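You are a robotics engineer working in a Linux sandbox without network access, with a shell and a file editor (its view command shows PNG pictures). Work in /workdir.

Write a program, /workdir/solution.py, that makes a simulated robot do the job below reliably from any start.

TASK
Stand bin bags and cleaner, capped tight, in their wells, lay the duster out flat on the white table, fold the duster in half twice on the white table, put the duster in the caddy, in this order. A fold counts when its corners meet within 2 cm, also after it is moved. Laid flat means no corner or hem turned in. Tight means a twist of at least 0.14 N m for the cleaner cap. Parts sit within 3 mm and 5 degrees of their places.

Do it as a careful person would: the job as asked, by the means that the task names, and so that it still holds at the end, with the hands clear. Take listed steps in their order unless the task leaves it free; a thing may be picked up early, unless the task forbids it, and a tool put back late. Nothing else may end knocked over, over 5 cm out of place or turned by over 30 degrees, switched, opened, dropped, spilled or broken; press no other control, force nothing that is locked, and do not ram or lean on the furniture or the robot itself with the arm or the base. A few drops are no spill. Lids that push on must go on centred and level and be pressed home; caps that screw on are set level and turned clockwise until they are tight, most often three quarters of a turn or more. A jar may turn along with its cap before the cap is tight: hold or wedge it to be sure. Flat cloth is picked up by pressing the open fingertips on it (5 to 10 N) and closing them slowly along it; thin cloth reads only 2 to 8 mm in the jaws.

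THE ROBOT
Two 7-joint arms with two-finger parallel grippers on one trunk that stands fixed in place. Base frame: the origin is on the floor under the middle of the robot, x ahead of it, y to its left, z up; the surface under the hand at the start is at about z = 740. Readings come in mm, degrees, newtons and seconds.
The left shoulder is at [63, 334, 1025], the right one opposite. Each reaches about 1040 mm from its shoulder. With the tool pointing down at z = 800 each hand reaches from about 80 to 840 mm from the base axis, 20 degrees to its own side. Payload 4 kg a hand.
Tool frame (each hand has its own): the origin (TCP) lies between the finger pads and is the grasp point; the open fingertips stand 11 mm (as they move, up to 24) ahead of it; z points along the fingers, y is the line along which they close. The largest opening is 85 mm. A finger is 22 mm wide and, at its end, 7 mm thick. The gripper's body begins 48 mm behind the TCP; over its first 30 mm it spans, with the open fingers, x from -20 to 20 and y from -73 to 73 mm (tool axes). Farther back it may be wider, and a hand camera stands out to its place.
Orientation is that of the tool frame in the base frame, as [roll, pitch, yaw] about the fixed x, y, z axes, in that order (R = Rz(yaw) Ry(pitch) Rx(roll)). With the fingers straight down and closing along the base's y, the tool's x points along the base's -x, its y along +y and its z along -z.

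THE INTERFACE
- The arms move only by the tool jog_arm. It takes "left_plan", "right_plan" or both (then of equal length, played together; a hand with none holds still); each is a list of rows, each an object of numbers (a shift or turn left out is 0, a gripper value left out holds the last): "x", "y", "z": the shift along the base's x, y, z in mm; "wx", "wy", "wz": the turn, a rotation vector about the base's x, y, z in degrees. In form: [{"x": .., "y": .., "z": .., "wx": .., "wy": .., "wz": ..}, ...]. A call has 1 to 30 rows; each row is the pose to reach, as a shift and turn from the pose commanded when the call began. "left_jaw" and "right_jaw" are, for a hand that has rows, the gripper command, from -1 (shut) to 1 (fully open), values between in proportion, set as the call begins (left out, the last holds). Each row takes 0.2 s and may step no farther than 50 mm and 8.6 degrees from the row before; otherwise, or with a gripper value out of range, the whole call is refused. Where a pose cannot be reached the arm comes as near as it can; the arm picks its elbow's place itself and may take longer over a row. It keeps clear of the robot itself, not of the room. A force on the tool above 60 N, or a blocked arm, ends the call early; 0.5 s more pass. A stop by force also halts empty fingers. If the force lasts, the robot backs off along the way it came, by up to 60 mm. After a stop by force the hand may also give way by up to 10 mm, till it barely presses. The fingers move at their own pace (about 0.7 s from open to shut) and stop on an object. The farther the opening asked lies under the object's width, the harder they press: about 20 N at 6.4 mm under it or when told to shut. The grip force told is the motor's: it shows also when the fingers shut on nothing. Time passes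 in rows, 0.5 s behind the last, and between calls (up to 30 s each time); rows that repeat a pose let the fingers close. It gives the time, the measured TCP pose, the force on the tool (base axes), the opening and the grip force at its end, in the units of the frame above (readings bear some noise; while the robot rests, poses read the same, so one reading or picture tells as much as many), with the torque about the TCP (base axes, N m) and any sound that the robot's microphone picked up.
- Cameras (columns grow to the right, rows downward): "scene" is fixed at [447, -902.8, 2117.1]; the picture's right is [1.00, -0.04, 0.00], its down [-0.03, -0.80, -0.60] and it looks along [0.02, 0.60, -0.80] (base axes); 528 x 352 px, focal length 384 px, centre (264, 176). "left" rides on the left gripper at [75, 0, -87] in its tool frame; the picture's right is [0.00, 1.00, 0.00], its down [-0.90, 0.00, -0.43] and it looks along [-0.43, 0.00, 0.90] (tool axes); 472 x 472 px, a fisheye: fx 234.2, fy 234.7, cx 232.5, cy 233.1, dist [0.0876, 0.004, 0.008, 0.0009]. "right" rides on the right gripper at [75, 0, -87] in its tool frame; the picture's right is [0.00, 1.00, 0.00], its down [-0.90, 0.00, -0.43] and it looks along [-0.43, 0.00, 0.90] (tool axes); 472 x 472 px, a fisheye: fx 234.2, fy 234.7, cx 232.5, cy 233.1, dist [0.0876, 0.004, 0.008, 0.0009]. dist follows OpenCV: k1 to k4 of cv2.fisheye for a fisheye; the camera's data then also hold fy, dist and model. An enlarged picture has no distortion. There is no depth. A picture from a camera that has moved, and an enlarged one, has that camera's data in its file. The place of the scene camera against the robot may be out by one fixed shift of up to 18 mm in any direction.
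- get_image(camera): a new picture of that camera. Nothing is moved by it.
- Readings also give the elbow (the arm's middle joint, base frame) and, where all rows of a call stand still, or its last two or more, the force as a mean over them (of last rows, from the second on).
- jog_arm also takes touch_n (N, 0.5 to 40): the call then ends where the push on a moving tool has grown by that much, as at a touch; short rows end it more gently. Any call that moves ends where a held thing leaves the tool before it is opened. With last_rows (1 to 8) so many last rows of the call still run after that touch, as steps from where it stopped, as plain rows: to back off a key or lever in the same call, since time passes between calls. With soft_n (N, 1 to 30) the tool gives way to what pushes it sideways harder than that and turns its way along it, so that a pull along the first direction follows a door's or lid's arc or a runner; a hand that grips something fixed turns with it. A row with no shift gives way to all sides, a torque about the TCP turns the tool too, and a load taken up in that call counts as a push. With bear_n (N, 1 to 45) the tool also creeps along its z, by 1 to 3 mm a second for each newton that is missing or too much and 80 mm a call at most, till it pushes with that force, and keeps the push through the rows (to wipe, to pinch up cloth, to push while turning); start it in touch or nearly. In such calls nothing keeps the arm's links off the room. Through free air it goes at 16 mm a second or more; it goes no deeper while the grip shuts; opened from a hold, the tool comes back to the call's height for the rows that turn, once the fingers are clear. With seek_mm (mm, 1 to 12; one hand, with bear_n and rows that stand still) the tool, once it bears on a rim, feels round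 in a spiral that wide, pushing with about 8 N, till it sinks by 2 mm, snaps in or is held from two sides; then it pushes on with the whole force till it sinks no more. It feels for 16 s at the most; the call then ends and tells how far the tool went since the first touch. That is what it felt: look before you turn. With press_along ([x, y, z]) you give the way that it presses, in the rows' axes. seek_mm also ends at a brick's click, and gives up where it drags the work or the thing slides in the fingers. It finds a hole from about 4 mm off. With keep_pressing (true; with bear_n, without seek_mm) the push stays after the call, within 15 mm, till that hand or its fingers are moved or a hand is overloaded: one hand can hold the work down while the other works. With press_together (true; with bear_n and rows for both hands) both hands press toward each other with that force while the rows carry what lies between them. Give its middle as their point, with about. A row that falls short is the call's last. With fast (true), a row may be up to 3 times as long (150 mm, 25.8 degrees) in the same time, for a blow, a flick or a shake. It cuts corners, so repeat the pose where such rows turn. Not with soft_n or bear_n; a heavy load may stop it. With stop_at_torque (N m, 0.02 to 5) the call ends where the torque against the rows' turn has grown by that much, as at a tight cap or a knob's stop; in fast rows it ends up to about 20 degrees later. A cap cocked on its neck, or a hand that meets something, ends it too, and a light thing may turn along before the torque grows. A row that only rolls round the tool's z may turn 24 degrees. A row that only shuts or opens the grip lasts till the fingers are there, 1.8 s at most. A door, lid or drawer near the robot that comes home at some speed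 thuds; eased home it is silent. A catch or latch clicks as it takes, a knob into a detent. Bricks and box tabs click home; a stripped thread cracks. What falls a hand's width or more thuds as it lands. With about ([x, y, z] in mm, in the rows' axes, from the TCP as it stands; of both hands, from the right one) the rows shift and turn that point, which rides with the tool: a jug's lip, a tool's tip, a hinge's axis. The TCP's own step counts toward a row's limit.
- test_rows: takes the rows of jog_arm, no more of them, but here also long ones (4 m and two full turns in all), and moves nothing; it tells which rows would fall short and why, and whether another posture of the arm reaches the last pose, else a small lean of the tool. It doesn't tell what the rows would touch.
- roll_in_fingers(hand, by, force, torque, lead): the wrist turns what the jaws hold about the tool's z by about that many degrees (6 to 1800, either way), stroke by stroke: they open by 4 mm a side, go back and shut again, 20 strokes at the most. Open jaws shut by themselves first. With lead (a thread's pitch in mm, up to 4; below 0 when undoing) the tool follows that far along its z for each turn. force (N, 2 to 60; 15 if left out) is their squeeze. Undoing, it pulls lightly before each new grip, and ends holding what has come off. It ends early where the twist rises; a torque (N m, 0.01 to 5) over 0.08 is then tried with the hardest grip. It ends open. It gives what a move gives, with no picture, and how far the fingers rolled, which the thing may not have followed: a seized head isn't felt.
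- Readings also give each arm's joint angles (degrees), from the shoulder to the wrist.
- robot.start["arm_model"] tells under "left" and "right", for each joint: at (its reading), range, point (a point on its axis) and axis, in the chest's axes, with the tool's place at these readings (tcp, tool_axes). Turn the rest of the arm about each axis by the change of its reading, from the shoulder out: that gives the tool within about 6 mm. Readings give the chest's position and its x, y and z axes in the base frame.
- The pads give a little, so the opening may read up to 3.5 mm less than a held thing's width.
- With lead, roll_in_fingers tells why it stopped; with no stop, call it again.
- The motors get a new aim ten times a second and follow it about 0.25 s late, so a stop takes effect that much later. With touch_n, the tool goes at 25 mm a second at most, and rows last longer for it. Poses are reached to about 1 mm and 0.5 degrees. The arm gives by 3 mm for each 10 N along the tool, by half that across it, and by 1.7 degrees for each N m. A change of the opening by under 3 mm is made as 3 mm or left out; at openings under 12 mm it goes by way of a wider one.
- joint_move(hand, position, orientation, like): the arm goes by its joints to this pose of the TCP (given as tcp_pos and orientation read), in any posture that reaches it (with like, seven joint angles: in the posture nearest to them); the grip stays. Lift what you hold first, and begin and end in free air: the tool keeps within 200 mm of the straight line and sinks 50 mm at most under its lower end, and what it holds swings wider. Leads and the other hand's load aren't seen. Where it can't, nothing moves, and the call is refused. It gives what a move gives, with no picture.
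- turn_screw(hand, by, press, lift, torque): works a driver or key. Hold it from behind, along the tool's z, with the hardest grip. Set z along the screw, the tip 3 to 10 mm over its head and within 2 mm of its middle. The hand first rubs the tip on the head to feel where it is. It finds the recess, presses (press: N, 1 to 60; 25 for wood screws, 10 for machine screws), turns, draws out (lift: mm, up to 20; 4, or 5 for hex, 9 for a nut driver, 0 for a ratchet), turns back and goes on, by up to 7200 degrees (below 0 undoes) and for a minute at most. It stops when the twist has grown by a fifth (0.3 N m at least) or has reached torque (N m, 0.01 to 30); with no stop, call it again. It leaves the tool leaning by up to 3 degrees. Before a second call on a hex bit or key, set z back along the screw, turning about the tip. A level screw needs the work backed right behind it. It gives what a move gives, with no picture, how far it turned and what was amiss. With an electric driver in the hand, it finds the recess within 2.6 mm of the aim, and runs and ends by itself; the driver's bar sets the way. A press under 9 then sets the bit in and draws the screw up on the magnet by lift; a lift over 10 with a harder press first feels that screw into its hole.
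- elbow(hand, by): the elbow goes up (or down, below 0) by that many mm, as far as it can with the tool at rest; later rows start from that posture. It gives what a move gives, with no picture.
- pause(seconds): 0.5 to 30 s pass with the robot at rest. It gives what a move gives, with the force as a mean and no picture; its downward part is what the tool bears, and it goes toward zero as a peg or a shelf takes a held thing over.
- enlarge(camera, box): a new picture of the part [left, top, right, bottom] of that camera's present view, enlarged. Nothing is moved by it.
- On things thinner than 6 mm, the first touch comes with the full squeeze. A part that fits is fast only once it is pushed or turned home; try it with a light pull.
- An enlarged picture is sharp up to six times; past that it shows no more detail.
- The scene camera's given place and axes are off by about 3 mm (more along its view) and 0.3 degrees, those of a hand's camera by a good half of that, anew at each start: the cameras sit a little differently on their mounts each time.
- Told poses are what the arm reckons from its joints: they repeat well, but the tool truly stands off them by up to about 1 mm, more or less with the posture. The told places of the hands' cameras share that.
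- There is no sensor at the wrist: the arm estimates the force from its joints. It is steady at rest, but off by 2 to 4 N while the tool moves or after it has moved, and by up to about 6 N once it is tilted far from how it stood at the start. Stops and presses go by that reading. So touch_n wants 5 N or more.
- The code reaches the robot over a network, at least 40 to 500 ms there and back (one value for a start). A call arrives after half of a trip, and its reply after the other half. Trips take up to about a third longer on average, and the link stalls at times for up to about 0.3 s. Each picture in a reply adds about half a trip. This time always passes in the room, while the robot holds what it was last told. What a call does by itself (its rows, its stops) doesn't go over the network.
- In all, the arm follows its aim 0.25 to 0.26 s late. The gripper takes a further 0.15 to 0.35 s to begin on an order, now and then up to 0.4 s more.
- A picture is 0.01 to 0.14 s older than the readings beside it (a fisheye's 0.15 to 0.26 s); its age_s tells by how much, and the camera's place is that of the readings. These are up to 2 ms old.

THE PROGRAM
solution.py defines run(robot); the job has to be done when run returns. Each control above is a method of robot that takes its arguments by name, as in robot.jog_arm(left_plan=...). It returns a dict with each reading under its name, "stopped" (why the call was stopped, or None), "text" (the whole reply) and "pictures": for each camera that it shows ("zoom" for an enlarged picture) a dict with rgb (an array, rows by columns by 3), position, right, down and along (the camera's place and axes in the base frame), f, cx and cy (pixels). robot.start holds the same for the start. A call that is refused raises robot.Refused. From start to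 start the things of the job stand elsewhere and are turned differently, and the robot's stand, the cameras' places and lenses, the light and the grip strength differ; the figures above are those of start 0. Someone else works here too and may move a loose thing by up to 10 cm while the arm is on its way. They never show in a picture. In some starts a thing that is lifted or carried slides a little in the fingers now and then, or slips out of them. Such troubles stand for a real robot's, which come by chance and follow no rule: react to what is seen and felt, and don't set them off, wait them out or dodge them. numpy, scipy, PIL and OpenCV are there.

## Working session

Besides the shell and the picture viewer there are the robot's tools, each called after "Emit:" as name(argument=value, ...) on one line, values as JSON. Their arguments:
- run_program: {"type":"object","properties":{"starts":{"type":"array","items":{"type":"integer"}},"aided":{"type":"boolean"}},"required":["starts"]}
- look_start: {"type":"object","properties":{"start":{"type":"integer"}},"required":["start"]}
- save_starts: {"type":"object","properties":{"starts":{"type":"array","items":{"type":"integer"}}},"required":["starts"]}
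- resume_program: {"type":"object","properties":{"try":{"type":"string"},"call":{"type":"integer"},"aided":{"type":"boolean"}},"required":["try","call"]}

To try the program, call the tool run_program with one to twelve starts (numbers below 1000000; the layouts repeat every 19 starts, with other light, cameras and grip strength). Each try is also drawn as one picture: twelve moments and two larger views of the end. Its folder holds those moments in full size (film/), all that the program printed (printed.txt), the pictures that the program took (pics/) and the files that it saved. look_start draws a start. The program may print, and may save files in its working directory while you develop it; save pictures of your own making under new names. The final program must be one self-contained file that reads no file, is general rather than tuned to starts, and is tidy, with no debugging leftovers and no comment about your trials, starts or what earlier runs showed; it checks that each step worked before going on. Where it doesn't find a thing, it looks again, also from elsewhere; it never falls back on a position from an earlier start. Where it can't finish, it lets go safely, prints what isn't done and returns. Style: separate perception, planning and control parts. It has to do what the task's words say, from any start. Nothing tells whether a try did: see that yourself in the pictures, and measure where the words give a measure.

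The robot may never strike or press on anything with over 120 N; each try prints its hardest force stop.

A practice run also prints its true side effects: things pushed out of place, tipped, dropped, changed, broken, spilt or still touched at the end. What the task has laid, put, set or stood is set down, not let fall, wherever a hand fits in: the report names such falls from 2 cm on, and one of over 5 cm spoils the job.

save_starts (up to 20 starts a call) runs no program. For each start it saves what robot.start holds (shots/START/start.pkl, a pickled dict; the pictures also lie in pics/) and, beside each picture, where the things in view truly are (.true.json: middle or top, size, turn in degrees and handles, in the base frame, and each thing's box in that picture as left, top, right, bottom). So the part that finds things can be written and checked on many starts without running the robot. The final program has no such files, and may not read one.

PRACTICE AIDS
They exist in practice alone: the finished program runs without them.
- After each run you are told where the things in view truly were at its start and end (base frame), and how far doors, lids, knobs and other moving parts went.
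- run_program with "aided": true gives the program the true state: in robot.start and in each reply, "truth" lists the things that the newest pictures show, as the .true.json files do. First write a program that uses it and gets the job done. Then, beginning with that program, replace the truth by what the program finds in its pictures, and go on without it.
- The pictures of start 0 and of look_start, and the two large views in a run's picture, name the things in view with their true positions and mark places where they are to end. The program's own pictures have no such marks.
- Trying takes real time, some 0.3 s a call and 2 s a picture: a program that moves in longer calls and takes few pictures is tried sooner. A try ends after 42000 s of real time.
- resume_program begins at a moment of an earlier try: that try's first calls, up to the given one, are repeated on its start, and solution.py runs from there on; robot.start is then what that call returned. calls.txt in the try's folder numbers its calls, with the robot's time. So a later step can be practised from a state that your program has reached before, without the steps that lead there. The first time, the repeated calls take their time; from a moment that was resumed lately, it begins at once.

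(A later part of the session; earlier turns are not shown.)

View /workdir/tmp/a.png

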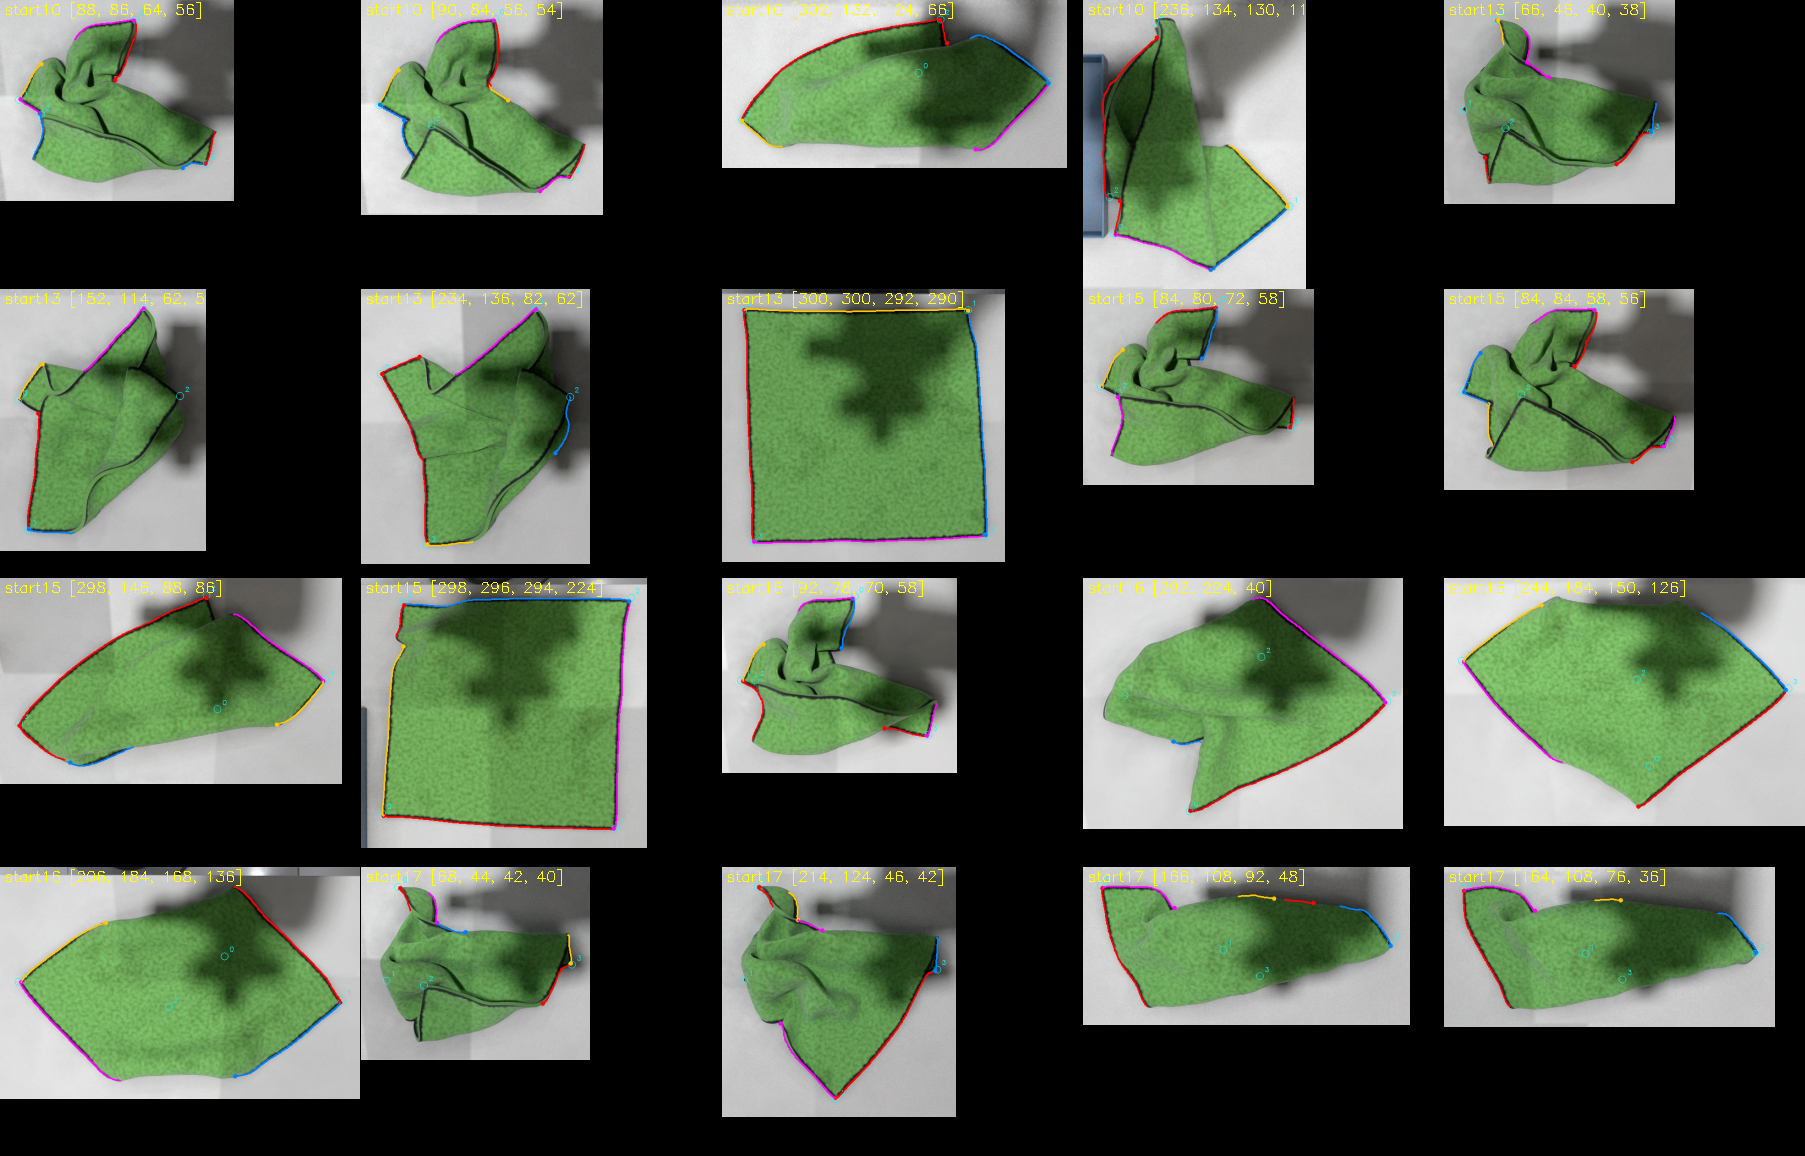

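```bash
cd /workdir; for r in 018_start7 019_start13 020_start13 021_start13 013_start7 014_start7; do echo == $r; grep -v '^    c' runs/$r/log.txt | sed 's/np.float64//g; s/\[(.*)\]//' | cut -c1-150 | head -16; done; python3 - <<'E'
import pickle,glob
s=pickle.load(open(sorted(glob.glob('/workdir/shots/*/start.pkl'))[0],'rb'))
print([j['range'] for j in s['arm_model']['left']['joints']] if 'joints' in s['arm_model']['left'] else s['arm_model']['left'])
E
```

```text
== 018_start7
[2 t=206 r=11] yaw 180.09999999999997 [[616,-90,819],[599,-82,801],[603,-76,797],[616,-103,849]] open=0.13 top=944
[3 t=209 r=39] over [[594,-429,780],[575,-420,762],[578,-414,756],[594,-442,810]] open=0.13 top=904
[4 t=213 r=70] half [[594,-406,757],[579,-414,752],[579,-404,747],[593,-391,767]] open=0.16 top=844
[5 t=215 r=91] laid [[593,-399,764],[578,-409,752],[579,-404,747],[592,-381,772]] open=0.22 top=797
[8 t=219 r=133] opened [[593,-399,762],[578,-409,752],[579,-404,747],[592,-380,774]] open=0.25 top=789
[9 t=222 r=143] lifted [[594,-399,762],[578,-409,752],[579,-404,747],[593,-380,774]] open=0.25 top=789
[12 t=224 r=149] tray [[594,-399,762],[578,-409,752],[579,-404,747],[593,-380,774]] open=0.25 top=789
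[12 t=224 r=149] TRAY [[15.0, 5.0, 15.0], [-1.0, -5.0, 5.0], [0.0, 0.0, 0.0], [14.0, 24.0, 27.0]]
== 019_start13
[2 t=116 r=4] [1, 0, 3, 2]
[4 t=123 r=16] down  [[324,-149,748],[322,135,749],[609,158,750],[618,-136,746]] open=1.0 top=750
[7 t=129 r=52] pinched  [[360,-150,746],[364,133,763],[607,157,751],[613,-138,746]] open=0.9 top=763
[9 t=132 r=80] near [[537,-132,806],[533,156,822],[616,157,751],[607,-136,746]] open=0.49 top=822
[10 t=134 r=92] over [[561,-128,756],[568,161,773],[623,157,751],[608,-135,746]] open=0.49 top=773
[11 t=136 r=107] pinned [[566.9, 141.6, 776.6], [559.1, -105.2, 774.2]] [[561,-128,753],[568,161,772],[624,158,751],[608,-135,746]] open=0.49 top=772
[14 t=140 r=136] opened [[624,-108,774],[569,160,775],[622,157,752],[611,-132,746]] open=0.5 top=775
[15 t=141 r=143] lifted [[639,-109,749],[625,171,754],[623,159,746],[611,-132,746]] open=0.52 top=763
[18 t=148 r=153] fold1 [[639,-109,749],[625,171,754],[623,159,746],[611,-132,746]] open=0.52 top=763
[18 t=148 r=153] FOLD1 [ 2. 12.  8.] [28. 23.  3.]
[20 t=154 r=168] down  [[639,-110,752],[625,171,754],[623,159,746],[612,-133,746]] open=0.51 top=763
[24 t=159 r=200] pinched  [[632,-109,766],[624,168,754],[622,156,746],[597,-103,743]] open=0.46 top=783
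[27 t=163 r=232] near [[642,71,836],[623,173,754],[622,161,746],[606,72,810]] open=0.26 top=853
[29 t=165 r=250] over [[648,112,792],[623,175,755],[622,163,747],[607,100,764]] open=0.26 top=813
[30 t=166 r=264] pinned [[585.3, 116.8, 787.0]] [[648,113,791],[623,175,756],[622,163,748],[607,100,763]] open=0.27 top=811
[33 t=171 r=293] opened [[650,164,754],[623,177,753],[621,165,745],[624,163,773]] open=0.28 top=781
== 020_start13
[2 t=135 r=14] start [array([566.8, 141.8, 777.6]), array([ 559. , -105.4,  776.8])] [[561,-128,756],[568,161,773],[623,157,751],[608,-135,746]] open=
[3 t=138 r=30] 25 [[552,-117,759],[558,160,776],[613,158,752],[605,-134,746]] open=0.48 top=781
[4 t=140 r=41] 85 [[524,-118,782],[523,165,799],[592,161,751],[590,-132,746]] open=0.5 top=799
[8 t=142 r=59] lifted [[515,-122,766],[488,171,755],[592,161,751],[590,-132,746]] open=0.5 top=768
== 021_start13
[4 t=138 r=45] pinned  [[562,-128,750],[568,161,770],[623,157,751],[608,-135,746]] open=0.49 top=770
[5 t=144 r=99] opened  [[580,-110,797],[560,158,779],[612,159,742],[591,-135,747]] open=0.47 top=797
[9 t=147 r=126] lifted [[591,-103,787],[566,162,779],[612,158,751],[586,-134,746]] open=0.48 top=787
== 013_start7
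[4 t=112 r=19] down  [[327,119,753],[327,-167,756],[620,-168,744],[613,128,743]] open=1.0 top=756
[7 t=122 r=84] pinched  [[368,122,746],[361,-162,760],[614,-169,743],[608,126,743]] open=0.88 top=761
[9 t=127 r=117] over [[563,118,755],[562,-170,768],[615,-166,745],[603,129,743]] open=0.49 top=772
[10 t=129 r=130] pinned [[560.2, 96.1, 776.1], [566.1, -155.2, 775.5]] [[563,118,754],[562,-170,767],[615,-166,744],[603,129,743]] open=0.49 top=770
[13 t=134 r=165] opened [[605,119,758],[611,-174,746],[616,-165,746],[601,127,743]] open=0.51 top=767
[17 t=137 r=180] lifted [[608,118,756],[611,-174,745],[616,-165,745],[602,128,743]] open=0.52 top=762
[20 t=144 r=190] fold1 [[608,118,756],[611,-174,745],[616,-165,745],[602,128,743]] open=0.52 top=762
[20 t=144 r=190] FOLD1 [  6. -10.  13.] [-5. -9.  0.]
[22 t=149 r=204] down  [[608,118,756],[611,-174,745],[616,-165,745],[602,127,743]] open=0.52 top=762
[26 t=156 r=246] pinched  [[598,110,769],[611,-170,744],[617,-160,744],[579,112,743]] open=0.48 top=781
[29 t=160 r=278] over [[615,-126,804],[612,-172,745],[617,-162,743],[595,-78,765]] open=0.28 top=804
[30 t=162 r=293] pinned [[564.3, -107.0, 788.0]] [[615,-127,804],[612,-171,745],[617,-162,744],[595,-78,765]] open=0.28 top=804
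[33 t=167 r=336] opened [[626,-165,761],[612,-174,743],[618,-164,743],[617,-152,775]] open=0.28 top=783
[35 t=169 r=347] lifted [[625,-166,759],[611,-175,743],[617,-165,743],[618,-153,772]] open=0.28 top=782
[38 t=172 r=353] fold2 [[625,-166,759],[611,-175,743],[617,-165,743],[618,-153,772]] open=0.28 top=782
[38 t=172 r=353] FOLD2 [[8.0, -1.0, 16.0], [-6.0, -10.0, 0.0], [0.0, 0.0, 0.0], [1.0, 12.0, 29.0]]
== 014_start7
[5 t=179 r=15] pressed [-2.9 -0.6  2.6] [[624,-166,760],[610,-175,743],[616,-165,743],[616,-153,772]] open=0.28 top=782
[6 t=182 r=42] rubbed [-0.7 -0.6  1.7] [[625,-115,760],[611,-125,743],[616,-115,743],[616,-103,772]] open=0.28 top=782
[7 t=184 r=49] lifted [[625,-115,759],[611,-124,743],[616,-114,743],[618,-102,772]] open=0.28 top=782
[8 t=187 r=53] BEFORE [[9.0, -1.0, 16.0], [-5.0, -10.0, 0.0], [0.0, 0.0, 0.0], [2.0, 12.0, 29.0]]
[10 t=192 r=77] down  [[624,-114,763],[611,-123,743],[616,-113,743],[615,-101,774]] open=0.27 top=781
[15 t=197 r=139] pinched  [[617,-97,785],[600,-99,749],[614,-107,743],[612,-71,791]] open=0.26 top=791
[18 t=201 r=185] hang 14.9 [[619,8,959],[608,-9,921],[607,-89,751],[612,31,950]] open=0.14 top=959
[19 t=206 r=228] laid [[593,-345,801],[580,-349,761],[636,-234,779],[589,-333,801]] open=0.29 top=803
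[24 t=211 r=287] opened [[597,-374,756],[580,-385,747],[636,-235,779],[591,-361,765]] open=0.32 top=788
[25 t=213 r=294] lifted [[597,-374,755],[580,-385,747],[636,-235,779],[592,-361,764]] open=0.32 top=788
[27 t=215 r=297] tray [[597,-374,755],[580,-385,747],[636,-235,779],[592,-361,764]] open=0.32 top=788
[27 t=215 r=297] TRAY [[-39.0, -139.0, -24.0], [-56.0, -150.0, -32.0], [0.0, 0.0, 0.0], [-44.0, -126.0, -15.0]]
{'at': [37.11, 34.46, 61.57, 83.76, -30.38, 79.65, -154.45], 'range': [[-175.0, 175.0], [-126.0, 126.0], [-175.0, 175.0], [2.0, 145.0], [-175.0, 175.0], [-117.0, 117.0], [-175.0, 175.0]], 'point': [[60.0, 330.0, -128.4], [63.2, 334.3, 0.0], [162.0, 267.5, 173.5], [258.8, 190.5, 343.7], [445.7, 273.8, 303.4], [539.8, 318.6, 284.6], [540.1, 318.6, 117.1]], 'axis': [[0.0, 0.0, -1.0], [0.6034, 0.7974, 0.0], [0.4513, -0.3415, 0.8245], [-0.2909, 0.8171, 0.4977], [0.8877, 0.4246, -0.1781], [-0.4315, 0.9021, 0.0001], [0.0014, 0.0008, -1.0]], 'slides': [False, False, False, False, False, False, False], 'tcp': [540.3, 318.7, -24.9], 'tool_axes': [[-1.0, -0.0002, -0.0014], [-0.0002, 1.0, 0.0008], [0.0014, 0.0008, -1.0]]}
```

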